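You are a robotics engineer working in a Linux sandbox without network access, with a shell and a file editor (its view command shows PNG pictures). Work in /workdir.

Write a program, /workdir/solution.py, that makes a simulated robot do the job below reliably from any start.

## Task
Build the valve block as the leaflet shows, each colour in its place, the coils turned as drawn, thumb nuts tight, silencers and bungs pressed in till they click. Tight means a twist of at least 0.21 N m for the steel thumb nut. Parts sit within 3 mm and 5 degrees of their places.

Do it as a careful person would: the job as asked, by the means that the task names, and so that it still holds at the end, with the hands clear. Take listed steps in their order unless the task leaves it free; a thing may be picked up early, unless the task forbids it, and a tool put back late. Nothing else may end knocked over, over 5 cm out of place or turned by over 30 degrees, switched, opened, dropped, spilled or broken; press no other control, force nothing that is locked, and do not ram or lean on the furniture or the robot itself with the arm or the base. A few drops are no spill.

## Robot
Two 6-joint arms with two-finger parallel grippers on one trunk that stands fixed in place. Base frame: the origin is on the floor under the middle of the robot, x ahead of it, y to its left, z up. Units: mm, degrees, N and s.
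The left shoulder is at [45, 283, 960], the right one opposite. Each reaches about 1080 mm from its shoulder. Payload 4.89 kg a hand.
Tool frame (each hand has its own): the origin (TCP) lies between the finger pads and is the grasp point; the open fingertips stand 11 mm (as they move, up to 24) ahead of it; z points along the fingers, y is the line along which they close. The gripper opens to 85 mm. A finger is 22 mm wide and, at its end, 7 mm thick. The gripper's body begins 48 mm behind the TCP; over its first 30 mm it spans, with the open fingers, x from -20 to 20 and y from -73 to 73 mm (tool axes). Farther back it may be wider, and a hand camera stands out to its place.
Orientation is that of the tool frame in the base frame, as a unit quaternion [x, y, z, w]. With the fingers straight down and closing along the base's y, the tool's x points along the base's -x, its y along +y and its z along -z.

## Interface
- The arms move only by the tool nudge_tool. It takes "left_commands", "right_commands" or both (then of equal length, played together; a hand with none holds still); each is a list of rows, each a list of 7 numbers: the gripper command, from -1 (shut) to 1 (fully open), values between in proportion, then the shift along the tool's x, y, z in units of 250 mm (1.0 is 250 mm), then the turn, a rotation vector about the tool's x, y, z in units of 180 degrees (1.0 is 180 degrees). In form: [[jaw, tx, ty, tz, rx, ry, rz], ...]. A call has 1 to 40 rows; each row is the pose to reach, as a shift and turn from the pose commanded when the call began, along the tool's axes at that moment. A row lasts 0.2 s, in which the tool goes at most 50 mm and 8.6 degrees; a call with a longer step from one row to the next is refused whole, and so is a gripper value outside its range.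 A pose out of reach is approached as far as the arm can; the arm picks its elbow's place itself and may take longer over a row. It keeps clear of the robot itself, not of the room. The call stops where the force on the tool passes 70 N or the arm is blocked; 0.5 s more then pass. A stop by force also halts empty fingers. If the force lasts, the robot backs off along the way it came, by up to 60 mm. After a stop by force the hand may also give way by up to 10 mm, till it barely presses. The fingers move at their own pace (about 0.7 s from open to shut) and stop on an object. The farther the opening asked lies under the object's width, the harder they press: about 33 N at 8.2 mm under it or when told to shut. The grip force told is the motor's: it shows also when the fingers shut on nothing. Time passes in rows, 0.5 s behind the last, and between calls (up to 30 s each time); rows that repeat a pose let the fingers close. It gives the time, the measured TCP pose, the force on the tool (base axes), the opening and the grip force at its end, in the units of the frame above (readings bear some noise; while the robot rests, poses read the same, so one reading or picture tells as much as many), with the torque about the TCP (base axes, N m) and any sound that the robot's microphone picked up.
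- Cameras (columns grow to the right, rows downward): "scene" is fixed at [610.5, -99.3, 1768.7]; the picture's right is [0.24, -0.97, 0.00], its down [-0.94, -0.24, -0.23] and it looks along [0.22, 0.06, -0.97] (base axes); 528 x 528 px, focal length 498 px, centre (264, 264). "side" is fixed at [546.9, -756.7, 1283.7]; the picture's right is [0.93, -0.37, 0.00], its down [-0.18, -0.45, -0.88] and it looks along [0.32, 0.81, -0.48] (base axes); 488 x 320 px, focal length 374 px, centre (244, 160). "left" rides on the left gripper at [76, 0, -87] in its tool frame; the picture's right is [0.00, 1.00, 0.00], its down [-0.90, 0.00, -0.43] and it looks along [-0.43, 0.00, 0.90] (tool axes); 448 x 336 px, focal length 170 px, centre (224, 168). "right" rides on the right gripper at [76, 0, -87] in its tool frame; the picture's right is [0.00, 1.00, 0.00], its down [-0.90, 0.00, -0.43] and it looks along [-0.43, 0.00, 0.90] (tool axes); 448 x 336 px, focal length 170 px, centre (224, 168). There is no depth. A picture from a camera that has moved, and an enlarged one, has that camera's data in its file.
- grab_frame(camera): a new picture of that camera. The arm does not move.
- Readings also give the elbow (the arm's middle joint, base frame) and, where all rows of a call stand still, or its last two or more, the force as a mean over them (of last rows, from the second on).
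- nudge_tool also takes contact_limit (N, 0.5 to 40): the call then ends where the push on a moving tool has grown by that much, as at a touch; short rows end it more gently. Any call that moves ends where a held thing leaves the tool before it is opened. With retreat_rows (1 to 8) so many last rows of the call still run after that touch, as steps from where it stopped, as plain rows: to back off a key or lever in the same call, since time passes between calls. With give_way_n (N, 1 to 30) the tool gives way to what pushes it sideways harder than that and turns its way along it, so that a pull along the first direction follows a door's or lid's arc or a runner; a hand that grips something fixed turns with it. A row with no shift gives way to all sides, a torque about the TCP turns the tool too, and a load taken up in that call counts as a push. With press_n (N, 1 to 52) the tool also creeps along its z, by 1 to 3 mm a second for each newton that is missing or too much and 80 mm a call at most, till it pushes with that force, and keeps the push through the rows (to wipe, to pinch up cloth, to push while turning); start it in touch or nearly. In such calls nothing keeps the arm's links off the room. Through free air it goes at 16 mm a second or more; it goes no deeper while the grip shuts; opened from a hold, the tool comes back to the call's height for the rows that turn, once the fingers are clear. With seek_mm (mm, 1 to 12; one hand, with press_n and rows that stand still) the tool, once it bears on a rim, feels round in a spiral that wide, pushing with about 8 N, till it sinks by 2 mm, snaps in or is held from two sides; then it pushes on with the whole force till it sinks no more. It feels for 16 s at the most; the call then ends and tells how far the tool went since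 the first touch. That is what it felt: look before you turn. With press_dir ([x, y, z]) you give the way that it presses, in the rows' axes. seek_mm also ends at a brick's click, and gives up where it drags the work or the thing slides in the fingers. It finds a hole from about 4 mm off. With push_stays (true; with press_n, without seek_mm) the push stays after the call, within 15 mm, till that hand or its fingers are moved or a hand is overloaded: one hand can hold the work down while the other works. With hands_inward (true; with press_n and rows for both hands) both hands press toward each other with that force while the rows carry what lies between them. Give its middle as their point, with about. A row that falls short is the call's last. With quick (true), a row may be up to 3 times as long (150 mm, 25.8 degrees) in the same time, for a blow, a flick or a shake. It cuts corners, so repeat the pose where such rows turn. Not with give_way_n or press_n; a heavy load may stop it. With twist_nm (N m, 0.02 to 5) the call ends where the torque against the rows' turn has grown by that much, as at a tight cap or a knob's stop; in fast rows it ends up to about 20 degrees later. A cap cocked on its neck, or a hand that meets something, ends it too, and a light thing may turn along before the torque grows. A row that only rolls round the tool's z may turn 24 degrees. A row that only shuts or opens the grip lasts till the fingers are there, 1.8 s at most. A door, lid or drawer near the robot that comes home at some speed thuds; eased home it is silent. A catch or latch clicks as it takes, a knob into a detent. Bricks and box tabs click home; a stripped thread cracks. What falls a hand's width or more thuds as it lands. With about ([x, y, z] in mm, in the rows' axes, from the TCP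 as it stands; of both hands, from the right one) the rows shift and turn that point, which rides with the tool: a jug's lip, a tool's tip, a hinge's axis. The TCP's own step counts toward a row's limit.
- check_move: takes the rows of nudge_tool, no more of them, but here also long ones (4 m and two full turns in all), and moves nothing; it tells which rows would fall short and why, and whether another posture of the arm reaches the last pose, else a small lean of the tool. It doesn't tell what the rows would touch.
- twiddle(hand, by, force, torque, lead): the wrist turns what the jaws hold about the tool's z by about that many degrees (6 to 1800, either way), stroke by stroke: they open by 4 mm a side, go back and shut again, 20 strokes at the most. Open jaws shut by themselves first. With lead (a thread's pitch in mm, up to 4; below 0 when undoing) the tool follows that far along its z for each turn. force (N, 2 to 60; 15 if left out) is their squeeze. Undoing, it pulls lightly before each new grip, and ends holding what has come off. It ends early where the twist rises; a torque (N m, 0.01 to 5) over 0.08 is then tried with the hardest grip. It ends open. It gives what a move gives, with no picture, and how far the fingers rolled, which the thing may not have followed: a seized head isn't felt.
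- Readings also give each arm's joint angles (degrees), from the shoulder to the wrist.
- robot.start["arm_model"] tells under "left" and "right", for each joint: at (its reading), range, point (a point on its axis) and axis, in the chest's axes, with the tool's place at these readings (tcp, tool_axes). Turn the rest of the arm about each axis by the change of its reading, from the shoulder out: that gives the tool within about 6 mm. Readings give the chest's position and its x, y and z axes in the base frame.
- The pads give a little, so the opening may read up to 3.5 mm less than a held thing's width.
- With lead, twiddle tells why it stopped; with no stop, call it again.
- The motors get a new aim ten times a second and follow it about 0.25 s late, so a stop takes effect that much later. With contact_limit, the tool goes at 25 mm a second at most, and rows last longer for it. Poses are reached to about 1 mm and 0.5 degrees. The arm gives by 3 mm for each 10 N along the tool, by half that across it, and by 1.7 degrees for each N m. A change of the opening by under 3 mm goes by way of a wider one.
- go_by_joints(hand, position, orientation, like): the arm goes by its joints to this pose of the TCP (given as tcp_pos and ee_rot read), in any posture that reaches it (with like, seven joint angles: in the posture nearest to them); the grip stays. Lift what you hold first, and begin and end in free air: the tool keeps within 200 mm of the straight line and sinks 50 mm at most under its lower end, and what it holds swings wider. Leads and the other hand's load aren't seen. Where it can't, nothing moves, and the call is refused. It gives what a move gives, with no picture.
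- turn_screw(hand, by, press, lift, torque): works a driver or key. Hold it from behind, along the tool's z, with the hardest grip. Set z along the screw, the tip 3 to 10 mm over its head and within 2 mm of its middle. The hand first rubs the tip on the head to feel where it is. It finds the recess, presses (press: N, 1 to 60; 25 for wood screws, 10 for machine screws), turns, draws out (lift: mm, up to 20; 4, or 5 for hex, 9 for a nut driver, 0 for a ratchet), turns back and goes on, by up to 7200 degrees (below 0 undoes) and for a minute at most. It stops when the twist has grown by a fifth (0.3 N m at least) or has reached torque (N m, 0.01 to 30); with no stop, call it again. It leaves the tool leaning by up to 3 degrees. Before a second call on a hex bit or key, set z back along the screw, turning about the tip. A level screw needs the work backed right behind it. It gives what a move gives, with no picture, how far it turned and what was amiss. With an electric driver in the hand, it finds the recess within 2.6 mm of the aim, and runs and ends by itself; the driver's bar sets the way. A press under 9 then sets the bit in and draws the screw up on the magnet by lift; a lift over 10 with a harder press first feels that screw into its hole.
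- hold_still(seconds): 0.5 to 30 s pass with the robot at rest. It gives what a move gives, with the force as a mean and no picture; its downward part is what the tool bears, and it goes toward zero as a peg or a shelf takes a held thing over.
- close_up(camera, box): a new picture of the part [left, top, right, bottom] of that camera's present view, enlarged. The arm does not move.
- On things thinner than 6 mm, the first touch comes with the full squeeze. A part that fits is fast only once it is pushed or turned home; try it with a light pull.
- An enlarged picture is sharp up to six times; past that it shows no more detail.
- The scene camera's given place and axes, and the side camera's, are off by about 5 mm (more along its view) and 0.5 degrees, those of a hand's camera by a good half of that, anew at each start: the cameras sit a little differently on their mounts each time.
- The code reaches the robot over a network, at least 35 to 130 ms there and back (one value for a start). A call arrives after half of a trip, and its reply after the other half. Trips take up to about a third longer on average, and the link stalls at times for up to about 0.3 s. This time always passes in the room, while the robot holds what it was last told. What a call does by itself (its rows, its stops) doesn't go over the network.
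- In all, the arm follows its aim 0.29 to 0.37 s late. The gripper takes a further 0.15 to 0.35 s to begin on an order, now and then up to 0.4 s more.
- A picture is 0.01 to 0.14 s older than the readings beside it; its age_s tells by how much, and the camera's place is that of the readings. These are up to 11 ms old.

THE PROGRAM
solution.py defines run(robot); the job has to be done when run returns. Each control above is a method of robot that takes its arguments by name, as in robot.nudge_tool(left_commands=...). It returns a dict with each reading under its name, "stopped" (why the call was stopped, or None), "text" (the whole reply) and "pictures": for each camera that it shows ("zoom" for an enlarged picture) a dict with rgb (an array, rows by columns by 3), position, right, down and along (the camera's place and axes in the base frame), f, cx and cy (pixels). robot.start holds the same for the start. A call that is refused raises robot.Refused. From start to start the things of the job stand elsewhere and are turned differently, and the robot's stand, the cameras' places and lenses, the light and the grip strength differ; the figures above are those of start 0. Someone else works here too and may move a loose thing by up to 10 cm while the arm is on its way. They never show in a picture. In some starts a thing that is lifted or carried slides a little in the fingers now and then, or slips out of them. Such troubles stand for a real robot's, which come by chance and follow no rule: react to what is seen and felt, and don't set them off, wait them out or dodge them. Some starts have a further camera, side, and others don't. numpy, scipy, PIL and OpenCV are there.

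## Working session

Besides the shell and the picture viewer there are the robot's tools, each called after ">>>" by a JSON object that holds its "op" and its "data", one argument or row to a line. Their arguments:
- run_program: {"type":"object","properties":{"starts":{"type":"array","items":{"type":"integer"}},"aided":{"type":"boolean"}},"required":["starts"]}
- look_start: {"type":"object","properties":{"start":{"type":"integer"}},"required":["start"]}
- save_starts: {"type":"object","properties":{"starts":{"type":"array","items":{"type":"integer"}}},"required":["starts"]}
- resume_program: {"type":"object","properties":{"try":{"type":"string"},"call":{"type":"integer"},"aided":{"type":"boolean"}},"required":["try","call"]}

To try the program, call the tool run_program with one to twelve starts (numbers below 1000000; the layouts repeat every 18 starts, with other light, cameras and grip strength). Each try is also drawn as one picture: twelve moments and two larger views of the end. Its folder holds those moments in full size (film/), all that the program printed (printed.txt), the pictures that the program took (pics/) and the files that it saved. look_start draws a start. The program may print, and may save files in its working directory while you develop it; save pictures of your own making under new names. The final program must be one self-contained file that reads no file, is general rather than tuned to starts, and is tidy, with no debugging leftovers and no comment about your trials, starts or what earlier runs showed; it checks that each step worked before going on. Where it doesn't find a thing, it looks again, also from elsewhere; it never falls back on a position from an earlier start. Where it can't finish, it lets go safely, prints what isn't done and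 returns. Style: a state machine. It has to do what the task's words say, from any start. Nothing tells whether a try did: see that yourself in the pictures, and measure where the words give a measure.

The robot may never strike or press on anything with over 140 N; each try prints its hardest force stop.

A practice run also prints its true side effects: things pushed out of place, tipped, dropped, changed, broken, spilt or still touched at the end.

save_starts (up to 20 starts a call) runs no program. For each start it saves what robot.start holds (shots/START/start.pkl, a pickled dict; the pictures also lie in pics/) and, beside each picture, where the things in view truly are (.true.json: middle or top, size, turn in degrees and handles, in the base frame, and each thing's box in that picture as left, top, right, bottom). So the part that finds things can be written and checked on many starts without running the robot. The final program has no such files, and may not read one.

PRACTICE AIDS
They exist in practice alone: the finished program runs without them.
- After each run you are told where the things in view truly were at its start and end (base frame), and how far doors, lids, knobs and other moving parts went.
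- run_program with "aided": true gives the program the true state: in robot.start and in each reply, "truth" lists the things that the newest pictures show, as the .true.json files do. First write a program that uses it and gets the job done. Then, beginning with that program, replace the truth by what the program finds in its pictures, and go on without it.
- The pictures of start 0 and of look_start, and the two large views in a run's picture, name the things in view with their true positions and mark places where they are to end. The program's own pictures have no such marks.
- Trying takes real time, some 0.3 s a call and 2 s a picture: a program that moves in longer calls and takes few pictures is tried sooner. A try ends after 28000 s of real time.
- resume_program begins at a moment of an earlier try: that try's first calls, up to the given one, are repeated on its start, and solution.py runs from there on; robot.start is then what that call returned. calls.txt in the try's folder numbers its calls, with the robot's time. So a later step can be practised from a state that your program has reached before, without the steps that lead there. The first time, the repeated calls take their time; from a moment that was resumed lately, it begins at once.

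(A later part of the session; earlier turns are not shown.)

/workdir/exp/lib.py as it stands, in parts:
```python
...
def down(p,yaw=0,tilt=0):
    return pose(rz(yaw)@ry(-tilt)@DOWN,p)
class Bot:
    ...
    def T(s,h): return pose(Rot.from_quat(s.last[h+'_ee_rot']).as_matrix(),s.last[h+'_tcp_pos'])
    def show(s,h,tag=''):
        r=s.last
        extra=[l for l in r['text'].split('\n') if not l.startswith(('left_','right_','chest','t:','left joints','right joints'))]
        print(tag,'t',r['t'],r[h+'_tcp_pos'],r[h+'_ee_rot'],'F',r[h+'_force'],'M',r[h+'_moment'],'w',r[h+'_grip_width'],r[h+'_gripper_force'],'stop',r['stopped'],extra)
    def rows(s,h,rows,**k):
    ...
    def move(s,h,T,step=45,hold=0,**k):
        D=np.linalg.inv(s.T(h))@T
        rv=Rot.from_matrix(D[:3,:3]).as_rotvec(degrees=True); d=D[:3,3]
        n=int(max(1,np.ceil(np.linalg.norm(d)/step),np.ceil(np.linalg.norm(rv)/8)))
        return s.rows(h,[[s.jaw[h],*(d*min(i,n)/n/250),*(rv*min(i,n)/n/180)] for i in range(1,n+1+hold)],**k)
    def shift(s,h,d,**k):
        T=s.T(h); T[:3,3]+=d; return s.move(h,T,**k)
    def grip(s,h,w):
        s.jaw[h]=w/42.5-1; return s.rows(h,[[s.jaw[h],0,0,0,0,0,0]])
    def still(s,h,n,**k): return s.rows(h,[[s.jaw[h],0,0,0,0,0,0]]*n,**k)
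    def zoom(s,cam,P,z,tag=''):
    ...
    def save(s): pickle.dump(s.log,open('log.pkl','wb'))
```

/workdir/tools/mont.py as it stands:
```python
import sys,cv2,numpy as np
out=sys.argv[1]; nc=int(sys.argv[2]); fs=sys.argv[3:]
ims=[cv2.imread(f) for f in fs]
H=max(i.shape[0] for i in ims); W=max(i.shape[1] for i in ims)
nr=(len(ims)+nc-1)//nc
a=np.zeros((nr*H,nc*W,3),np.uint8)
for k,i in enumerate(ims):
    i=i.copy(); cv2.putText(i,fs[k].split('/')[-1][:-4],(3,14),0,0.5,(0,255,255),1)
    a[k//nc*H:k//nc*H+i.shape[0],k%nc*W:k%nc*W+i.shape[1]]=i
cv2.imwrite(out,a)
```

>>> {"op": "run_program", "data": {
  "starts": [0],
  "aided": true
}}

```text
start 0: the program ran to its end; ended at 69 s after 57 calls; force stops 0; side effects: none; picture: runs/006_start0/film.png
truly, at the start (base frame, mm): red air valve middle [803.0, 288.0, 774.0], turned 169.0 degrees; solenoid coil middle [1007.0, -173.0, 753.0], turned -15.0 degrees; blue air valve middle [695.0, 83.0, 774.0], turned 166.0 degrees; solenoid coil middle [843.0, -190.0, 753.0], turned 70.0 degrees; blue air valve middle [1084.0, 219.0, 774.0], turned 22.0 degrees; solenoid coil middle [945.0, 63.0, 753.0], turned -61.0 degrees; green air valve middle [831.0, 198.0, 774.0], turned 146.0 degrees; solenoid coil middle [647.0, -210.0, 753.0], turned 122.0 degrees; yellow clamp bar middle [943.0, -240.0, 758.0], turned -90.0 degrees; steel thumb nut middle [881.0, -354.0, 747.0], turned -39.0 degrees; steel thumb nut middle [973.0, -9.0, 747.0], turned 99.0 degrees; bronze silencer middle [953.0, 319.0, 764.0], turned -90.0 degrees; bronze silencer middle [953.0, 273.0, 764.0], turned -90.0 degrees; orange port bung middle [953.0, 227.0, 758.0], turned -90.0 degrees; orange port bung middle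 [953.0, 181.0, 758.0], turned -90.0 degrees
truly, at the end (base frame, mm): red air valve middle [850.0, 74.0, 801.0], turned -159.0 degrees; solenoid coil middle [1007.0, -173.0, 753.0], turned -15.0 degrees; blue air valve middle [695.0, 83.0, 774.0], turned 166.0 degrees; solenoid coil middle [843.0, -190.0, 753.0], turned 70.0 degrees; blue air valve middle [1084.0, 219.0, 774.0], turned 22.0 degrees; solenoid coil middle [917.0, 87.0, 753.0], turned -107.0 degrees; green air valve middle [831.0, 198.0, 774.0], turned 146.0 degrees; solenoid coil middle [647.0, -210.0, 753.0], turned 122.0 degrees; yellow clamp bar middle [943.0, -240.0, 758.0], turned -90.0 degrees; steel thumb nut middle [881.0, -354.0, 747.0], turned -39.0 degrees; steel thumb nut middle [973.0, -9.0, 747.0], turned 99.0 degrees; bronze silencer middle [953.0, 319.0, 764.0], turned -90.0 degrees; bronze silencer middle [953.0, 273.0, 764.0], turned -90.0 degrees; valve block leaflet middle [1160.0, -46.0, 873.0], turned -86.0 degrees
nged by as much as was asked; the commanded pose now lies on the row's line, as far along as the tool got"]
[([833.0, 68.0, 813.0], -180.0, 0)]
  [5 rows 2.9s] t 42.6 [832.8, 67.7, 811.5] [0.708, 0.706, 0.002, 0.0] F [-1.7, 0.8, 9.7] M [0.05, 0.1, 0.01] w 27.7 32.9 stop None []
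  [5 rows 2.8s] t 44.4 [832.9, 67.6, 811.5] [0.708, 0.707, 0.003, 0.0] F [-5.1, 1.2, 20.5] M [0.07, 0.2, -0.03] w 27.7 32.5 stop None []
  [5 rows 2.7s] t 46.1 [833.0, 67.5, 811.5] [0.708, 0.707, 0.004, 0.0] F [-4.8, 2.6, 28.1] M [0.11, 0.26, -0.01] w 27.7 32.7 stop None []
  [5 rows 3.6s] t 47.9 [833.0, 67.8, 810.3] [0.707, 0.707, 0.003, 0.002] F [-6.7, 2.8, 38.3] M [0.11, 0.29, 0.06] w 27.7 32.6 stop None []
  zoom 2 left  1.0s
[([833.0, 68.0, 813.0], 180.0, 0)]
  [4 rows 2.7s] t 49.7 [833.2, 67.8, 810.3] [0.708, 0.706, 0.002, 0.001] F [-5.7, 1.7, 35.5] M [0.08, 0.24, 0.05] w 27.7 33.5 stop None []
  [4 rows 2.8s] t 51.3 [833.3, 67.6, 810.3] [0.708, 0.706, 0.003, 0.001] F [-7.1, 4.3, 39.2] M [0.18, 0.27, -0.01] w 27.7 32.8 stop None []
  [1 rows 4.5s] t 54.2 [833.9, 67.4, 810.7] [0.707, 0.707, 0.003, 0.001] F [-0.5, -0.4, 0.4] M [0.01, 0.03, -0.01] w 62.3 0.1 stop None []
  [2 rows 1.2s] t 55.4 [834.6, 68.3, 880.4] [0.707, 0.707, 0.0, -0.001] F [-0.5, 1.3, 0.1] M [0.03, -0.01, -0.02] w 62.3 0.1 stop None []
[([844.0, 68.0, 806.0], 179.0, 32)]
  [15 rows 3.2s] t 59.2 [898.3, 63.6, 877.6] [-0.248, 0.96, 0.033, 0.127] F [-0.6, -0.3, 0.6] M [-0.01, 0.0, 0.02] w 62.3 0.0 stop None []
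  [1 rows 2.2s] t 60.9 [898.3, 63.6, 877.6] [-0.248, 0.96, 0.033, 0.127] F [0.8, 0.5, -0.3] M [-0.04, 0.01, -0.04] w 60.7 0.3 stop None []
  [12 rows 3.1s] t 64.1 [939.3, 57.1, 770.7] [0.492, 0.844, -0.11, 0.182] F [3.1, -5.2, 5.2] M [0.44, 0.52, 0.37] w 60.7 0.1 stop None []
  [1 rows 1.8s] t 65.1 [940.2, 58.2, 769.8] [0.493, 0.844, -0.109, 0.179] F [6.5, -10.0, 8.4] M [0.63, 0.95, 0.69] w 60.7 0.8 stop None []
  [1 rows 3.9s] t 67.0 [940.6, 62.1, 766.3] [0.498, 0.839, -0.111, 0.19] F [2.4, -0.8, 3.0] M [0.1, 0.09, 0.1] w 0.1 26.8 stop None []
[([1007.0, -173.0, 753.0], -15.0, 0), ([843.0, -190.0, 753.0], 70.0, 0), ([917.0, 87.0, 753.0], -107.0, 0), ([647.0, -210.0, 753.0], 122.0, 0)]
  zoom 3 left  0.8s
  [3 rows 1.6s] t 68.6 [939.1, 61.2, 874.5] [0.498, 0.839, -0.111, 0.191] F [0.9, -0.7, -0.1] M [-0.01, -0.01, -0.01] w 0.1 26.4 stop None []
  zoom 4 left  0.8s
[([1007.0, -173.0, 753.0], -15.0, 0), ([843.0, -190.0, 753.0], 70.0, 0), ([917.0, 87.0, 753.0], -107.0, 0), ([647.0, -210.0, 753.0], 122.0, 0)]
```

```bash
cd /workdir; cat runs/006_start0/printed.txt; python3 tools/mont.py /tmp/a.png 3 $(ls runs/006_start0/pics/*zoom*.png); tail -3 runs/006_start0/calls.txt
```

```text
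  [8 rows 2.0s] t 2.4 [804.5, 287.5, 859.3] [0.094, 0.996, 0.001, -0.001] F [0.8, 0.2, -0.2] M [-0.01, 0.04, -0.02] w 66.5 0.0 stop None []
D [0, 0, 0] [ 0.2 -0.3  0.4]
D [0, 0, 0] [0. 0. 0.]
D [0.5, 0, 0] [0. 0. 0.]
D [0.5, 0, 0] [0. 0. 0.]
D [0.5, 0, 0] [0. 0. 0.]
D [-0.5, 0, 0] [0. 0. 0.]
D [-0.5, 0, 0] [-1.   0.6  0. ]
D [-0.5, 0, 0] [ 0.  -0.1  0. ]
D [0, 0.5, 0] [-0.2  1.2  0.1]
D [0, 0.5, 0] [ 0.  -0.1  0. ]
D [0, -0.5, 0] [0. 0. 0.]
D [0, -0.5, 0] [-0.7 -0.7  0.5]
D [0, 0, 1] [0.3 0.2 1. ]
D [0, 0, 1] [0. 0. 0.]
D [0, 0, -1] [0. 0. 0.]
D [0, 0, -1] [-0.1 -0.1 -1.2]
D [0, 0, -10] [ 0.  -0.1 -9.3]
D [0, 0, -10] [  0.2  -0.4 -10. ]
D [0, 0, 10] [0.1 0.2 9. ]
  [12 rows 2.0s] t 28.0 [802.3, 288.5, 859.8] [0.772, 0.635, -0.002, 0.0] F [0.2, -0.5, 0.2] M [0.0, -0.01, -0.01] w 66.5 0.1 stop None []
  [2 rows 0.7s] t 29.2 [803.0, 287.9, 774.0] [0.772, 0.635, -0.001, 0.0] F [-0.5, -0.3, 0.2] M [-0.02, 0.01, 0.0] w 66.5 0.1 stop None []
  [1 rows 1.4s] t 30.2 [802.9, 288.0, 772.6] [0.772, 0.635, 0.0, 0.0] F [1.0, 0.7, -0.7] M [0.01, -0.02, 0.0] w 66.5 0.0 stop None []
  [1 rows 1.3s] t 31.9 [802.9, 288.0, 772.6] [0.772, 0.635, 0.0, 0.001] F [0.0, -0.7, 0.0] M [-0.01, 0.0, -0.01] w 27.7 32.8 stop None []
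[([803.0, 288.0, 774.0], 169.0, 0)]
  [3 rows 1.4s] t 33.4 [802.9, 286.7, 880.6] [0.772, 0.635, 0.0, 0.0] F [0.4, 0.3, -0.9] M [0.01, -0.01, -0.01] w 27.7 32.9 stop None []
  zoom 0 left  0.8s
[([803.0, 287.0, 883.0], 169.0, 0)]
  [5 rows 2.6s] t 35.4 [781.0, 71.3, 891.1] [0.708, 0.706, -0.001, 0.002] F [0.2, -0.1, -1.8] M [0.02, -0.01, -0.06] w 27.7 32.7 stop None []
  [3 rows 2.9s] t 36.8 [833.9, 71.1, 815.9] [0.705, 0.71, 0.002, -0.002] F [0.1, 0.2, -1.5] M [0.04, 0.01, -0.01] w 27.7 32.4 stop None []
  [1 rows 1.3s] t 37.7 [832.7, 67.8, 816.4] [0.708, 0.707, 0.0, 0.002] F [-0.2, 0.8, -0.9] M [-0.01, -0.04, 0.01] w 27.7 32.7 stop None []
  [1 rows 1.3s] t 38.7 [833.7, 68.0, 815.8] [0.708, 0.706, 0.001, -0.001] F [-0.1, -0.3, -0.7] M [0.02, 0.0, -0.04] w 27.7 32.7 stop None []
  zoom 1 left  0.9s
[([834.0, 69.0, 817.0], -180.0, 0)]
  [8 rows 2.4s] t 40.7 [832.8, 67.7, 811.6] [0.708, 0.706, 0.002, -0.001] F [0.7, 0.9, 1.1] M [-0.05, -0.05, -0.01] w 27.7 32.8 stop stopped in row 6 (left hand): the force on the tool changed by as much as was asked; the commanded pose now lies on the row's line, as far along as the tool got ["stopped in row 6 (left hand): the force on the tool changed by as much as was asked; the commanded pose now lies on the row's line, as far along as the tool got"]
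[([833.0, 68.0, 813.0], -180.0, 0)]
  [5 rows 2.9s] t 42.6 [832.8, 67.7, 811.5] [0.708, 0.706, 0.002, 0.0] F [-1.7, 0.8, 9.7] M [0.05, 0.1, 0.01] w 27.7 32.9 stop None []
  [5 rows 2.8s] t 44.4 [832.9, 67.6, 811.5] [0.708, 0.707, 0.003, 0.0] F [-5.1, 1.2, 20.5] M [0.07, 0.2, -0.03] w 27.7 32.5 stop None []
  [5 rows 2.7s] t 46.1 [833.0, 67.5, 811.5] [0.708, 0.707, 0.004, 0.0] F [-4.8, 2.6, 28.1] M [0.11, 0.26, -0.01] w 27.7 32.7 stop None []
  [5 rows 3.6s] t 47.9 [833.0, 67.8, 810.3] [0.707, 0.707, 0.003, 0.002] F [-6.7, 2.8, 38.3] M [0.11, 0.29, 0.06] w 27.7 32.6 stop None []
  zoom 2 left  1.0s
[([833.0, 68.0, 813.0], 180.0, 0)]
  [4 rows 2.7s] t 49.7 [833.2, 67.8, 810.3] [0.708, 0.706, 0.002, 0.001] F [-5.7, 1.7, 35.5] M [0.08, 0.24, 0.05] w 27.7 33.5 stop None []
  [4 rows 2.8s] t 51.3 [833.3, 67.6, 810.3] [0.708, 0.706, 0.003, 0.001] F [-7.1, 4.3, 39.2] M [0.18, 0.27, -0.01] w 27.7 32.8 stop None []
  [1 rows 4.5s] t 54.2 [833.9, 67.4, 810.7] [0.707, 0.707, 0.003, 0.001] F [-0.5, -0.4, 0.4] M [0.01, 0.03, -0.01] w 62.3 0.1 stop None []
  [2 rows 1.2s] t 55.4 [834.6, 68.3, 880.4] [0.707, 0.707, 0.0, -0.001] F [-0.5, 1.3, 0.1] M [0.03, -0.01, -0.02] w 62.3 0.1 stop None []
[([844.0, 68.0, 806.0], 179.0, 32)]
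  [15 rows 3.2s] t 59.2 [898.3, 63.6, 877.6] [-0.248, 0.96, 0.033, 0.127] F [-0.6, -0.3, 0.6] M [-0.01, 0.0, 0.02] w 62.3 0.0 stop None []
  [1 rows 2.2s] t 60.9 [898.3, 63.6, 877.6] [-0.248, 0.96, 0.033, 0.127] F [0.8, 0.5, -0.3] M [-0.04, 0.01, -0.04] w 60.7 0.3 stop None []
  [12 rows 3.1s] t 64.1 [939.3, 57.1, 770.7] [0.492, 0.844, -0.11, 0.182] F [3.1, -5.2, 5.2] M [0.44, 0.52, 0.37] w 60.7 0.1 stop None []
  [1 rows 1.8s] t 65.1 [940.2, 58.2, 769.8] [0.493, 0.844, -0.109, 0.179] F [6.5, -10.0, 8.4] M [0.63, 0.95, 0.69] w 60.7 0.8 stop None []
  [1 rows 3.9s] t 67.0 [940.6, 62.1, 766.3] [0.498, 0.839, -0.111, 0.19] F [2.4, -0.8, 3.0] M [0.1, 0.09, 0.1] w 0.1 26.8 stop None []
[([1007.0, -173.0, 753.0], -15.0, 0), ([843.0, -190.0, 753.0], 70.0, 0), ([917.0, 87.0, 753.0], -107.0, 0), ([647.0, -210.0, 753.0], 122.0, 0)]
  zoom 3 left  0.8s
  [3 rows 1.6s] t 68.6 [939.1, 61.2, 874.5] [0.498, 0.839, -0.111, 0.191] F [0.9, -0.7, -0.1] M [-0.01, -0.01, -0.01] w 0.1 26.4 stop None []
  zoom 4 left  0.8s
[([1007.0, -173.0, 753.0], -15.0, 0), ([843.0, -190.0, 753.0], 70.0, 0), ([917.0, 87.0, 753.0], -107.0, 0), ([647.0, -210.0, 753.0], 122.0, 0)]
55 68.6 s nudge_tool
56 68.7 s close_up
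57 68.8 s grab_frame
```

View /tmp/a.png

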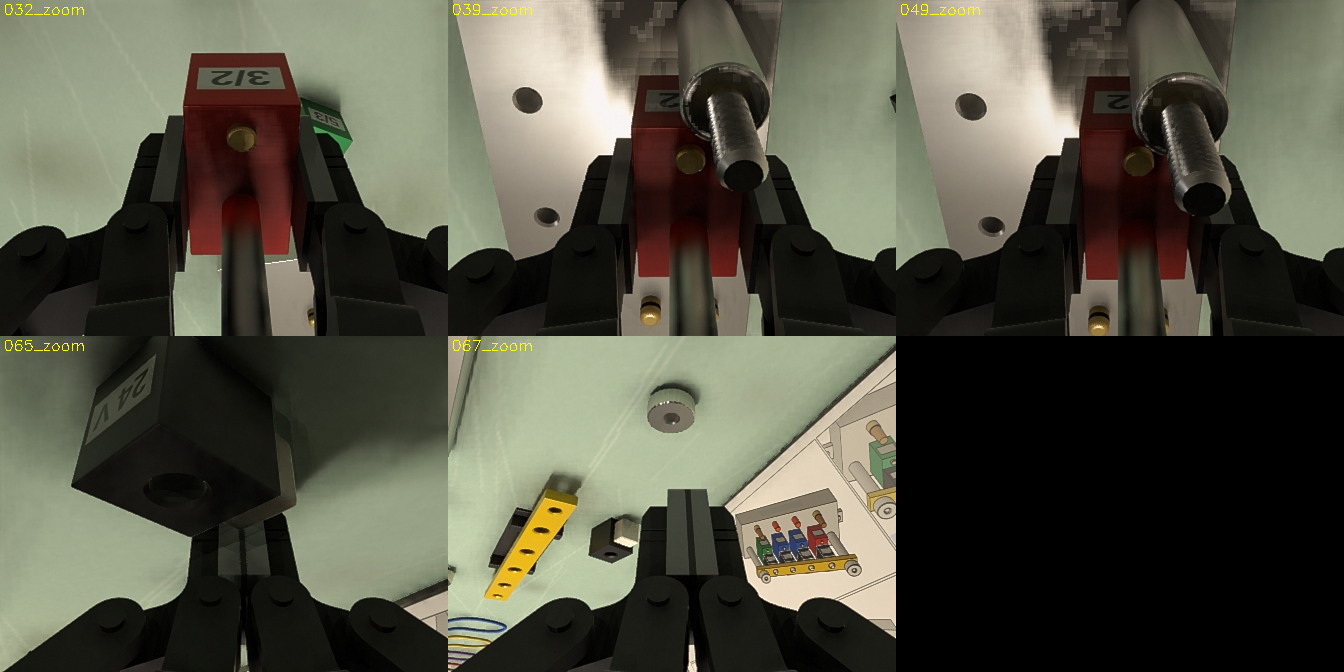

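```bash
cd /workdir; cat >> exp/lib.py <<'E'
    def land(s,h,T,up=6):
        """ends with two slow downward rows"""
        T0=s.T(h); T1=T.copy(); T1[2,3]+=up
        D=np.linalg.inv(T0)@T1
        rv=Rot.from_matrix(D[:3,:3]).as_rotvec(degrees=True); d=D[:3,3]
        n=int(max(1,np.ceil(np.linalg.norm(d)/30),np.ceil(np.linalg.norm(rv)/8)))
        rows=[[s.jaw[h],*(d*i/n/250),*(rv*i/n/180)] for i in range(1,n+1)]
        for k in (.5,1): rows.append([s.jaw[h],*((d+T0[:3,:3].T@[0,0,-up*k])/250),*(rv/180)])
        return s.rows(h,rows)
    def truth(s,n,cam='scene'):
        r=s.r.grab_frame(camera=cam)
        print('TRUTH',n,[(t['centre'],t['yaw'],t['tilt'],t['foot_top_z']) for t in r['truth'] if n in t['name']])
    def pick(s,h,p,yaw,tilt,w):
        p=np.array(p,float); s.jaw[h]=w/42.5-1
        s.move(h,down([p[0],p[1],900],yaw,tilt)); s.land(h,down(p+[0,0,45],yaw,tilt)); s.land(h,down(p,yaw,tilt)); s.grip(h,0)
        s.shift(h,[0,0,20],step=4); s.shift(h,[0,0,910-p[2]-20]); s.zoom(h,s.T(h)[:3,3]+[0,0,-15],2.5)
    def over(s,h,p,yaw,tilt):
        p=np.array(p,float)
        s.move(h,down([p[0],p[1],910],yaw,tilt)); s.land(h,down(p+[0,0,6],yaw,tilt)); s.land(h,down(p,yaw,tilt)); s.zoom(h,s.T(h)[:3,3]+[0,0,-15],2.5)
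E
sed -i "s/'stop',r\['stopped'\],extra/[e[:230] for e in extra]/" exp/lib.py
cat > exp/e2.py <<'E'
def run(robot):
    b=Bot(robot); h='left'
    b.pick(h,[803,288,771],-11,0,66)
    b.over(h,[833,69,812],90,0)
    b.shift(h,[0,0,-16],step=2,contact_limit=5);b.truth('red',h)
    for f in (8,15,25,35): b.still(h,5,press_n=f)
    b.zoom(h,b.T(h)[:3,3]+[0,0,-15],2.5); b.truth('red',h)
    b.grip(h,60); b.shift(h,[0,0,110]); b.truth('red',h)
    print('COIL')
    b.pick(h,[945,63,770],-61,25,60)
    b.over(h,[846,69,871],-90,25)
    b.shift(h,[0,0,-46],step=3,contact_limit=5);b.truth('coil',h)
    for f in (8,15): b.still(h,5,press_n=f)
    b.zoom(h,b.T(h)[:3,3]+[0,0,-15],2.5); b.truth('coil',h)
    b.grip(h,52); b.shift(h,[0,0,90]); b.truth('coil',h)
    print('SIL')
    b.pick(h,[953,319,783],0,0,30)
    b.over(h,[780,78,812],0,0)
    b.shift(h,[0,0,-20],step=2,contact_limit=5);b.truth('sil',h)
    for f in (8,15,25,35): b.still(h,5,press_n=f)
    b.zoom(h,b.T(h)[:3,3]+[0,0,-15],2.5); b.truth('sil',h)
    b.grip(h,26); b.shift(h,[0,0,110]); b.truth('sil',h)
    b.move(h,down([600,350,1000]))
    h='right'
    print('BAR')
    b.pick(h,[943,-240,773],90,0,40)
    b.over(h,[840,0,870],90,0)
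    b.shift(h,[0,0,-30],step=2,contact_limit=5);b.truth('bar',h)
    for f in (8,): b.still(h,5,press_n=f)
    b.zoom(h,b.T(h)[:3,3]+[0,0,-15],1); b.truth('bar',h)
    b.grip(h,36); b.shift(h,[0,0,70]); b.truth('bar',h)
    print('NUT')
    b.pick(h,[881,-354,767],0,0,44)
    b.over(h,[840,-106,878],0,0)
    b.shift(h,[0,0,-20],step=2,contact_limit=3);b.truth('nut',h)
    b.zoom('side',[840,-106,850],6)
    b.save()
E
cat exp/lib.py exp/e2.py > solution.py
```

```text
(no output)
```

>>> {"op": "run_program", "data": {
  "starts": [0],
  "aided": true
}}

```text
start 0: the program ran to its end; ended at 136 s after 98 calls; force stops 0; side effects: none; picture: runs/007_start0/film.png
truly, at the start (base frame, mm): red air valve middle [803.0, 288.0, 774.0], turned 169.0 degrees; solenoid coil middle [1007.0, -173.0, 753.0], turned -15.0 degrees; blue air valve middle [695.0, 83.0, 774.0], turned 166.0 degrees; solenoid coil middle [843.0, -190.0, 753.0], turned 70.0 degrees; blue air valve middle [1084.0, 219.0, 774.0], turned 22.0 degrees; solenoid coil middle [945.0, 63.0, 753.0], turned -61.0 degrees; green air valve middle [831.0, 198.0, 774.0], turned 146.0 degrees; solenoid coil middle [647.0, -210.0, 753.0], turned 122.0 degrees; yellow clamp bar middle [943.0, -240.0, 758.0], turned -90.0 degrees; steel thumb nut middle [881.0, -354.0, 747.0], turned -39.0 degrees; steel thumb nut middle [973.0, -9.0, 747.0], turned 99.0 degrees; bronze silencer middle [953.0, 319.0, 764.0], turned -90.0 degrees; bronze silencer middle [953.0, 273.0, 764.0], turned -90.0 degrees; orange port bung middle [953.0, 227.0, 758.0], turned -90.0 degrees; orange port bung middle [953.0, 181.0, 758.0], turned -90.0 degrees
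truly, at the end (base frame, mm): red air valve middle [833.0, 69.0, 804.0], turned -90.0 degrees; solenoid coil middle [1007.0, -173.0, 753.0], turned -15.0 degrees; blue air valve middle [695.0, 83.0, 774.0], turned 166.0 degrees; solenoid coil middle [843.0, -190.0, 753.0], turned 70.0 degrees; blue air valve middle [1084.0, 219.0, 774.0], turned 22.0 degrees; solenoid coil middle [847.0, 69.0, 813.0], turned -90.0 degrees; green air valve middle [831.0, 198.0, 774.0], turned 146.0 degrees; solenoid coil middle [647.0, -210.0, 753.0], turned 122.0 degrees; yellow clamp bar middle [840.0, 1.0, 830.0], turned -90.0 degrees; steel thumb nut middle [799.0, -343.0, 747.0], turned -31.0 degrees; steel thumb nut middle [973.0, -9.0, 747.0], turned 99.0 degrees; bronze silencer middle [780.0, 78.0, 779.0], turned -90.0 degrees; bronze silencer middle [953.0, 273.0, 764.0], turned -90.0 degrees; orange port bung middle [953.0, 227.0, 758.0], turned -90.0 degrees; orange port bung middle [953.0, 181.0, 758.0], turned -90.0 degrees; valve block leaflet middle [1160.0, -46.0, 873.0], turned -86.0 degrees
0 [840.3, 0.5, 844.5] [-0.707, 0.707, 0.002, -0.001] F [0.2, -0.1, 0.8] M [-0.05, -0.02, 0.03] w 24.0 33.2 ["stopped in row 15 (right hand): the force on the tool changed by as much as was asked; the commanded pose now lies on the row's line, as far along as the tool got"]
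TRUTH bar [([840.0, 1.0, 830.0], -90.0, 0, [826.0, 834.0])]
  [5 rows 3.4s] t 114.9 [840.3, 0.5, 844.5] [-0.707, 0.707, 0.001, 0.0] F [-0.2, 0.0, 7.1] M [-0.05, 0.05, 0.03] w 24.0 32.7 []
  zoom 11 right  1.3s
TRUTH bar [([840.0, 1.0, 830.0], -90.0, 0, [826.0, 834.0])]
  [1 rows 2.8s] t 116.9 [840.3, 0.5, 844.5] [-0.707, 0.707, 0.002, -0.001] F [-0.4, 0.2, 0.4] M [0.01, 0.01, -0.01] w 36.0 0.1 []
  [2 rows 1.3s] t 118.0 [840.2, -0.5, 907.6] [-0.707, 0.707, 0.002, 0.001] F [-1.0, -0.1, 0.6] M [0.01, 0.0, 0.02] w 36.0 0.0 []
TRUTH bar [([840.0, 1.0, 830.0], -90.0, 0, [826.0, 834.0])]
NUT
  [12 rows 3.1s] t 121.3 [879.5, -352.2, 905.2] [-0.002, 1.0, 0.0, -0.003] F [0.0, -0.1, 0.3] M [0.02, -0.02, 0.02] w 43.9 0.1 []
  [5 rows 2.9s] t 123.1 [882.8, -354.0, 809.8] [0.003, 1.0, 0.0, 0.002] F [-0.1, 0.1, 0.2] M [0.03, 0.02, 0.03] w 43.9 0.0 []
  [4 rows 1.6s] t 124.7 [880.8, -353.6, 767.5] [-0.002, 1.0, 0.0, 0.002] F [-0.3, 0.3, -0.2] M [0.03, -0.01, 0.0] w 43.9 0.0 []
  [1 rows 1.6s] t 126.3 [880.8, -353.6, 767.4] [-0.002, 1.0, 0.0, 0.002] F [-0.1, 0.4, 0.8] M [0.01, 0.01, -0.04] w 0.0 23.3 []
  [6 rows 2.0s] t 128.2 [879.6, -354.1, 787.2] [-0.002, 1.0, 0.0, 0.002] F [0.2, -1.1, 0.2] M [-0.02, -0.01, -0.01] w 0.0 23.6 []
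  [3 rows 2.3s] t 129.6 [880.2, -356.0, 913.5] [-0.002, 1.0, 0.0, 0.003] F [0.5, -0.9, -0.3] M [-0.01, -0.01, 0.0] w 0.0 23.3 []
  zoom 12 right  1.0s
  [6 rows 2.1s] t 131.7 [840.7, -103.8, 907.4] [0.001, 1.0, -0.001, -0.003] F [0.3, 1.2, 0.2] M [-0.06, -0.02, -0.04] w 0.0 23.6 []
  [3 rows 1.5s] t 133.1 [841.0, -106.1, 883.1] [0.001, 1.0, 0.0, 0.002] F [0.8, 0.0, -0.3] M [0.02, -0.01, -0.02] w 0.0 23.4 []
  [3 rows 1.4s] t 134.4 [840.0, -106.1, 878.7] [0.001, 1.0, -0.001, -0.003] F [0.7, 0.2, -0.1] M [0.0, -0.02, 0.0] w 0.0 22.9 []
  zoom 13 right  0.9s
  [10 rows 1.9s] t 136.3 [839.4, -106.0, 872.1] [0.001, 1.0, -0.001, -0.003] F [-0.2, 0.6, -0.2] M [0.0, -0.01, -0.02] w 0.0 23.2 ["stopped in row 6 (right hand): the force on the tool changed by as much as was asked; the commanded pose now lies on the row's line, as far along as the tool got"]
TRUTH nut [([799.0, -343.0, 747.0], -31.0, 0, [740.0, 755.0]), ([973.0, -9.0, 747.0], 99.0, 0, [740.0, 755.0])]
  zoom 14 side  1.0s
```

```bash
cd /workdir; grep -v zoom runs/007_start0/printed.txt | sed 's/ the force on the tool changed.*//; s/\] \[[-0-9., ]*\] F/] F/'; python3 tools/mont.py /tmp/a.png 4 $(ls runs/007_start0/pics/*zoom*.png); tail -3 runs/007_start0/calls.txt
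```

```text
  [7 rows 2.1s] t 2.2 [803.8, 288.2, 898.6] F [0.8, 0.2, 0.0] M [-0.01, 0.04, -0.02] w 66.5 0.0 []
  [5 rows 1.6s] t 3.9 [802.0, 288.1, 816.4] F [-0.4, -0.2, -0.4] M [0.03, -0.01, -0.01] w 66.5 0.1 []
  [4 rows 1.5s] t 5.5 [803.2, 287.1, 771.2] F [-0.4, 0.1, 0.1] M [-0.01, 0.0, -0.02] w 66.5 0.0 []
  [1 rows 2.9s] t 7.6 [803.3, 286.9, 771.3] F [0.7, -0.1, 0.2] M [0.01, 0.04, 0.03] w 50.0 32.6 []
  [6 rows 1.9s] t 9.6 [803.0, 287.4, 792.3] F [0.2, 0.4, -1.4] M [0.02, 0.01, 0.02] w 50.0 32.6 []
  [3 rows 1.3s] t 11.0 [801.2, 286.9, 909.7] F [0.4, -0.2, -0.8] M [-0.02, -0.01, -0.05] w 50.0 32.3 []
  [13 rows 5.0s] t 14.4 [835.0, 69.6, 910.9] F [0.4, -0.7, -2.0] M [-0.03, -0.01, 0.01] w 50.0 33.2 []
  [5 rows 2.7s] t 16.2 [833.5, 69.2, 818.9] F [0.5, -0.3, -1.1] M [0.0, -0.02, 0.0] w 50.0 32.6 []
  [3 rows 2.4s] t 17.7 [833.3, 69.4, 812.5] F [0.5, 0.2, -0.6] M [0.02, 0.01, 0.02] w 50.0 32.0 []
  [9 rows 2.1s] t 19.4 [833.6, 69.9, 808.6] F [0.7, 1.1, 0.8] M [0.03, -0.02, 0.03] w 50.0 32.6 ["stopped in row 5 (left hand):
TRUTH red [([834.0, 69.0, 811.0], -90.0, 0, [777.0, 845.0])]
  [5 rows 2.7s] t 21.2 [833.5, 70.0, 803.7] F [-0.7, 2.1, -1.2] M [0.01, 0.03, 0.04] w 50.0 32.8 []
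  [5 rows 4.3s] t 23.0 [833.3, 69.9, 801.1] F [-8.4, 5.8, 15.7] M [0.08, 0.14, 0.01] w 50.0 32.7 []
  [5 rows 4.1s] t 24.8 [833.3, 69.9, 801.0] F [-8.0, 5.1, 24.8] M [0.13, 0.35, 0.0] w 50.0 33.1 []
  [5 rows 4.0s] t 26.6 [833.1, 69.6, 798.9] F [-9.5, 4.2, 32.8] M [0.15, 0.38, 0.02] w 50.0 33.2 []
TRUTH red [([833.0, 69.0, 804.0], -90.0, 0, [770.0, 838.0])]
  [1 rows 4.3s] t 29.0 [833.1, 69.6, 798.9] F [-0.1, 0.2, 0.2] M [-0.01, -0.01, 0.02] w 60.3 0.1 []
  [3 rows 1.4s] t 30.4 [834.0, 69.7, 890.6] F [-1.1, 0.0, -0.3] M [0.02, -0.01, 0.02] w 60.7 0.1 []
TRUTH red [([833.0, 69.0, 804.0], -90.0, 0, [770.0, 838.0])]
COIL
  [19 rows 4.2s] t 35.0 [944.9, 62.3, 899.6] F [-0.3, -0.8, 0.2] M [0.01, -0.01, -0.04] w 60.7 0.0 []
  [5 rows 2.1s] t 36.8 [944.9, 62.1, 814.5] F [0.1, 0.6, -0.4] M [0.02, 0.01, 0.01] w 60.5 0.1 []
  [4 rows 1.3s] t 38.4 [945.4, 63.5, 770.3] F [0.0, 0.5, 0.2] M [-0.01, -0.01, 0.0] w 61.0 0.0 []
  [1 rows 2.6s] t 40.7 [945.3, 63.2, 770.6] F [-0.3, 0.3, 0.8] M [0.0, 0.01, -0.01] w 42.1 32.6 []
  [5 rows 3.4s] t 42.5 [945.2, 62.9, 791.0] F [0.3, -0.2, -0.9] M [-0.01, 0.01, 0.0] w 42.1 32.3 []
  [3 rows 2.1s] t 43.9 [943.4, 60.0, 911.5] F [-0.7, 0.4, -0.3] M [0.03, 0.01, 0.0] w 42.1 32.6 []
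  [4 rows 2.0s] t 45.5 [846.5, 72.0, 909.5] F [0.8, 1.0, -0.3] M [0.0, 0.0, -0.02] w 42.1 32.7 []
  [3 rows 1.9s] t 46.9 [846.2, 69.3, 875.8] F [0.5, 0.7, -1.3] M [-0.02, -0.03, -0.01] w 42.1 32.6 []
  [3 rows 2.7s] t 48.3 [847.1, 69.2, 870.4] F [0.4, -0.1, -0.9] M [0.0, -0.02, 0.0] w 42.1 32.6 []
  [16 rows 7.1s] t 52.4 [846.9, 69.3, 830.5] F [-0.4, 0.0, 0.8] M [-0.04, -0.03, -0.06] w 42.1 32.8 ["stopped in row 16 (left hand):
TRUTH coil [([1007.0, -173.0, 753.0], -15.0, 0, [740.0, 766.0]), ([843.0, -190.0, 753.0], 70.0, 0, [740.0, 766.0]), ([847.0, 69.0, 813.0], -90.0, 0, [800.0, 826.0]), ([647.0, -210.0, 753.0], 122.0, 0, [740.0, 766.0])]
  [5 rows 4.4s] t 54.3 [846.9, 69.1, 830.5] F [-4.4, 2.5, 7.1] M [0.06, 0.1, 0.01] w 42.1 32.5 []
  [5 rows 3.9s] t 56.1 [847.0, 68.4, 830.7] F [-7.4, 6.9, 13.2] M [0.21, 0.22, -0.01] w 42.1 32.3 []
TRUTH coil [([1007.0, -173.0, 753.0], -15.0, 0, [740.0, 766.0]), ([843.0, -190.0, 753.0], 70.0, 0, [740.0, 766.0]), ([847.0, 69.0, 813.0], -90.0, 0, [800.0, 826.0]), ([647.0, -210.0, 753.0], 122.0, 0, [740.0, 766.0])]
  [1 rows 3.3s] t 58.5 [846.9, 68.5, 830.7] F [0.9, 1.2, -0.4] M [0.01, 0.02, 0.0] w 52.2 0.1 []
  [3 rows 2.1s] t 60.1 [846.4, 66.5, 913.9] F [-0.3, -0.3, -0.4] M [0.01, 0.04, -0.02] w 52.2 0.1 []
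TRUTH coil [([1007.0, -173.0, 753.0], -15.0, 0, [740.0, 766.0]), ([843.0, -190.0, 753.0], 70.0, 0, [740.0, 766.0]), ([847.0, 69.0, 813.0], -90.0, 0, [800.0, 826.0]), ([647.0, -210.0, 753.0], 122.0, 0, [740.0, 766.0])]
SIL
  [12 rows 3.1s] t 63.5 [953.0, 319.3, 900.9] F [-0.3, 0.2, -0.1] M [-0.03, 0.03, 0.01] w 29.8 0.0 []
  [5 rows 1.8s] t 65.3 [954.0, 318.6, 827.1] F [0.3, -0.3, -0.9] M [-0.02, 0.01, 0.0] w 29.8 0.1 []
  [4 rows 1.5s] t 66.9 [953.7, 320.1, 783.4] F [-0.4, 0.1, 0.4] M [0.01, 0.02, 0.03] w 29.8 0.0 []
  [1 rows 1.6s] t 68.3 [953.7, 320.0, 783.6] F [0.8, 0.1, -0.1] M [-0.05, 0.01, -0.04] w 16.3 33.8 []
  [5 rows 2.5s] t 70.0 [954.4, 318.1, 804.1] F [0.4, 0.6, -1.2] M [-0.02, 0.01, 0.01] w 16.3 33.4 []
  [3 rows 2.5s] t 71.4 [953.0, 319.1, 910.9] F [-0.8, -0.4, -0.5] M [-0.01, 0.0, 0.0] w 16.3 32.8 []
  [7 rows 3.1s] t 73.7 [779.9, 79.2, 907.8] F [0.2, -0.8, -0.5] M [0.02, -0.01, -0.02] w 16.3 32.9 []
  [5 rows 2.4s] t 75.5 [780.1, 74.8, 818.3] F [0.6, 0.7, 0.1] M [0.0, 0.0, 0.02] w 16.3 33.0 []
  [3 rows 2.5s] t 76.9 [779.1, 78.6, 811.7] F [0.1, 0.2, -0.5] M [0.01, -0.05, 0.01] w 16.3 33.1 []
  [11 rows 2.8s] t 78.9 [780.5, 78.4, 803.1] F [1.1, -1.4, -4.0] M [-0.04, -0.04, -0.01] w 16.3 33.1 ["stopped in row 7 (left hand):
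TRUTH sil [([780.0, 78.0, 785.0], -90.0, 1, [764.0, 805.0]), ([953.0, 273.0, 764.0], -90.0, 0, [744.0, 785.0])]
  [5 rows 2.9s] t 80.8 [780.6, 78.4, 802.0] F [2.1, -1.3, 8.0] M [-0.07, -0.02, 0.01] w 16.3 32.1 []
  [5 rows 3.5s] t 82.6 [780.5, 78.6, 797.4] F [0.0, -1.5, 11.5] M [0.01, -0.01, 0.0] w 16.3 33.0 ['heard: snap']
  [5 rows 3.2s] t 84.3 [780.6, 77.9, 796.0] F [-2.6, 0.4, 22.7] M [0.02, 0.07, -0.01] w 16.3 32.2 []
  [5 rows 3.4s] t 86.1 [781.0, 78.0, 794.3] F [-4.8, 2.7, 35.1] M [0.12, 0.2, -0.01] w 16.3 32.2 []
TRUTH sil [([780.0, 78.0, 778.0], -90.0, 0, [758.0, 799.0]), ([953.0, 273.0, 764.0], -90.0, 0, [744.0, 785.0])]
  [1 rows 3.1s] t 88.7 [781.1, 78.0, 794.4] F [0.4, -0.2, 0.1] M [0.0, -0.02, 0.0] w 25.4 0.1 []
  [3 rows 1.5s] t 90.1 [780.0, 78.7, 884.0] F [0.0, 0.2, -0.4] M [-0.02, -0.01, -0.03] w 25.4 0.0 []
TRUTH sil [([780.0, 78.0, 779.0], -90.0, 0, [758.0, 799.0]), ([953.0, 273.0, 764.0], -90.0, 0, [744.0, 785.0])]
  [8 rows 2.5s] t 92.7 [600.9, 349.8, 1001.3] F [0.1, 0.9, 0.5] M [0.02, 0.04, -0.02] w 25.4 0.1 []
BAR
  [12 rows 3.7s] t 95.9 [942.6, -239.7, 900.9] F [0.4, -0.8, 0.3] M [-0.02, 0.02, 0.0] w 39.8 0.1 []
  [5 rows 1.6s] t 97.7 [944.0, -240.7, 817.4] F [-0.1, -0.6, 0.0] M [-0.01, 0.0, -0.01] w 39.8 0.0 []
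  [4 rows 2.0s] t 99.3 [942.2, -240.4, 772.4] F [-0.4, 0.5, 0.4] M [0.0, 0.01, 0.04] w 39.8 0.1 []
  [1 rows 1.5s] t 100.7 [942.2, -240.4, 772.5] F [-0.2, -0.4, 0.3] M [-0.01, 0.02, 0.03] w 24.0 32.7 []
  [6 rows 2.5s] t 102.7 [943.1, -239.2, 792.5] F [0.1, 0.4, -0.5] M [0.01, 0.05, 0.01] w 24.0 33.5 []
  [3 rows 2.1s] t 104.0 [942.3, -243.6, 908.7] F [0.8, 0.6, -0.7] M [-0.01, 0.0, 0.02] w 24.0 33.3 []
  [6 rows 3.2s] t 106.1 [841.0, 1.4, 909.0] F [-0.7, -0.2, -1.5] M [-0.03, 0.01, -0.01] w 24.0 32.4 []
  [3 rows 2.2s] t 107.5 [839.4, 1.9, 876.3] F [-0.1, -0.3, 0.5] M [0.02, -0.04, -0.01] w 24.0 32.9 []
  [3 rows 2.1s] t 108.9 [840.2, -0.3, 870.7] F [-0.5, 0.0, 0.2] M [0.03, 0.0, 0.02] w 24.0 33.0 []
  [15 rows 6.4s] t 113.0 [840.3, 0.5, 844.5] F [0.2, -0.1, 0.8] M [-0.05, -0.02, 0.03] w 24.0 33.2 ["stopped in row 15 (right hand):
TRUTH bar [([840.0, 1.0, 830.0], -90.0, 0, [826.0, 834.0])]
  [5 rows 3.4s] t 114.9 [840.3, 0.5, 844.5] F [-0.2, 0.0, 7.1] M [-0.05, 0.05, 0.03] w 24.0 32.7 []
TRUTH bar [([840.0, 1.0, 830.0], -90.0, 0, [826.0, 834.0])]
  [1 rows 2.8s] t 116.9 [840.3, 0.5, 844.5] F [-0.4, 0.2, 0.4] M [0.01, 0.01, -0.01] w 36.0 0.1 []
  [2 rows 1.3s] t 118.0 [840.2, -0.5, 907.6] F [-1.0, -0.1, 0.6] M [0.01, 0.0, 0.02] w 36.0 0.0 []
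TRUTH bar [([840.0, 1.0, 830.0], -90.0, 0, [826.0, 834.0])]
NUT
  [12 rows 3.1s] t 121.3 [879.5, -352.2, 905.2] F [0.0, -0.1, 0.3] M [0.02, -0.02, 0.02] w 43.9 0.1 []
  [5 rows 2.9s] t 123.1 [882.8, -354.0, 809.8] F [-0.1, 0.1, 0.2] M [0.03, 0.02, 0.03] w 43.9 0.0 []
  [4 rows 1.6s] t 124.7 [880.8, -353.6, 767.5] F [-0.3, 0.3, -0.2] M [0.03, -0.01, 0.0] w 43.9 0.0 []
  [1 rows 1.6s] t 126.3 [880.8, -353.6, 767.4] F [-0.1, 0.4, 0.8] M [0.01, 0.01, -0.04] w 0.0 23.3 []
  [6 rows 2.0s] t 128.2 [879.6, -354.1, 787.2] F [0.2, -1.1, 0.2] M [-0.02, -0.01, -0.01] w 0.0 23.6 []
  [3 rows 2.3s] t 129.6 [880.2, -356.0, 913.5] F [0.5, -0.9, -0.3] M [-0.01, -0.01, 0.0] w 0.0 23.3 []
  [6 rows 2.1s] t 131.7 [840.7, -103.8, 907.4] F [0.3, 1.2, 0.2] M [-0.06, -0.02, -0.04] w 0.0 23.6 []
  [3 rows 1.5s] t 133.1 [841.0, -106.1, 883.1] F [0.8, 0.0, -0.3] M [0.02, -0.01, -0.02] w 0.0 23.4 []
  [3 rows 1.4s] t 134.4 [840.0, -106.1, 878.7] F [0.7, 0.2, -0.1] M [0.0, -0.02, 0.0] w 0.0 22.9 []
  [10 rows 1.9s] t 136.3 [839.4, -106.0, 872.1] F [-0.2, 0.6, -0.2] M [0.0, -0.01, -0.02] w 0.0 23.2 ["stopped in row 6 (right hand):
TRUTH nut [([799.0, -343.0, 747.0], -31.0, 0, [740.0, 755.0]), ([973.0, -9.0, 747.0], 99.0, 0, [740.0, 755.0])]
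96 136.3 s nudge_tool
97 136.3 s grab_frame
98 136.4 s close_up
```

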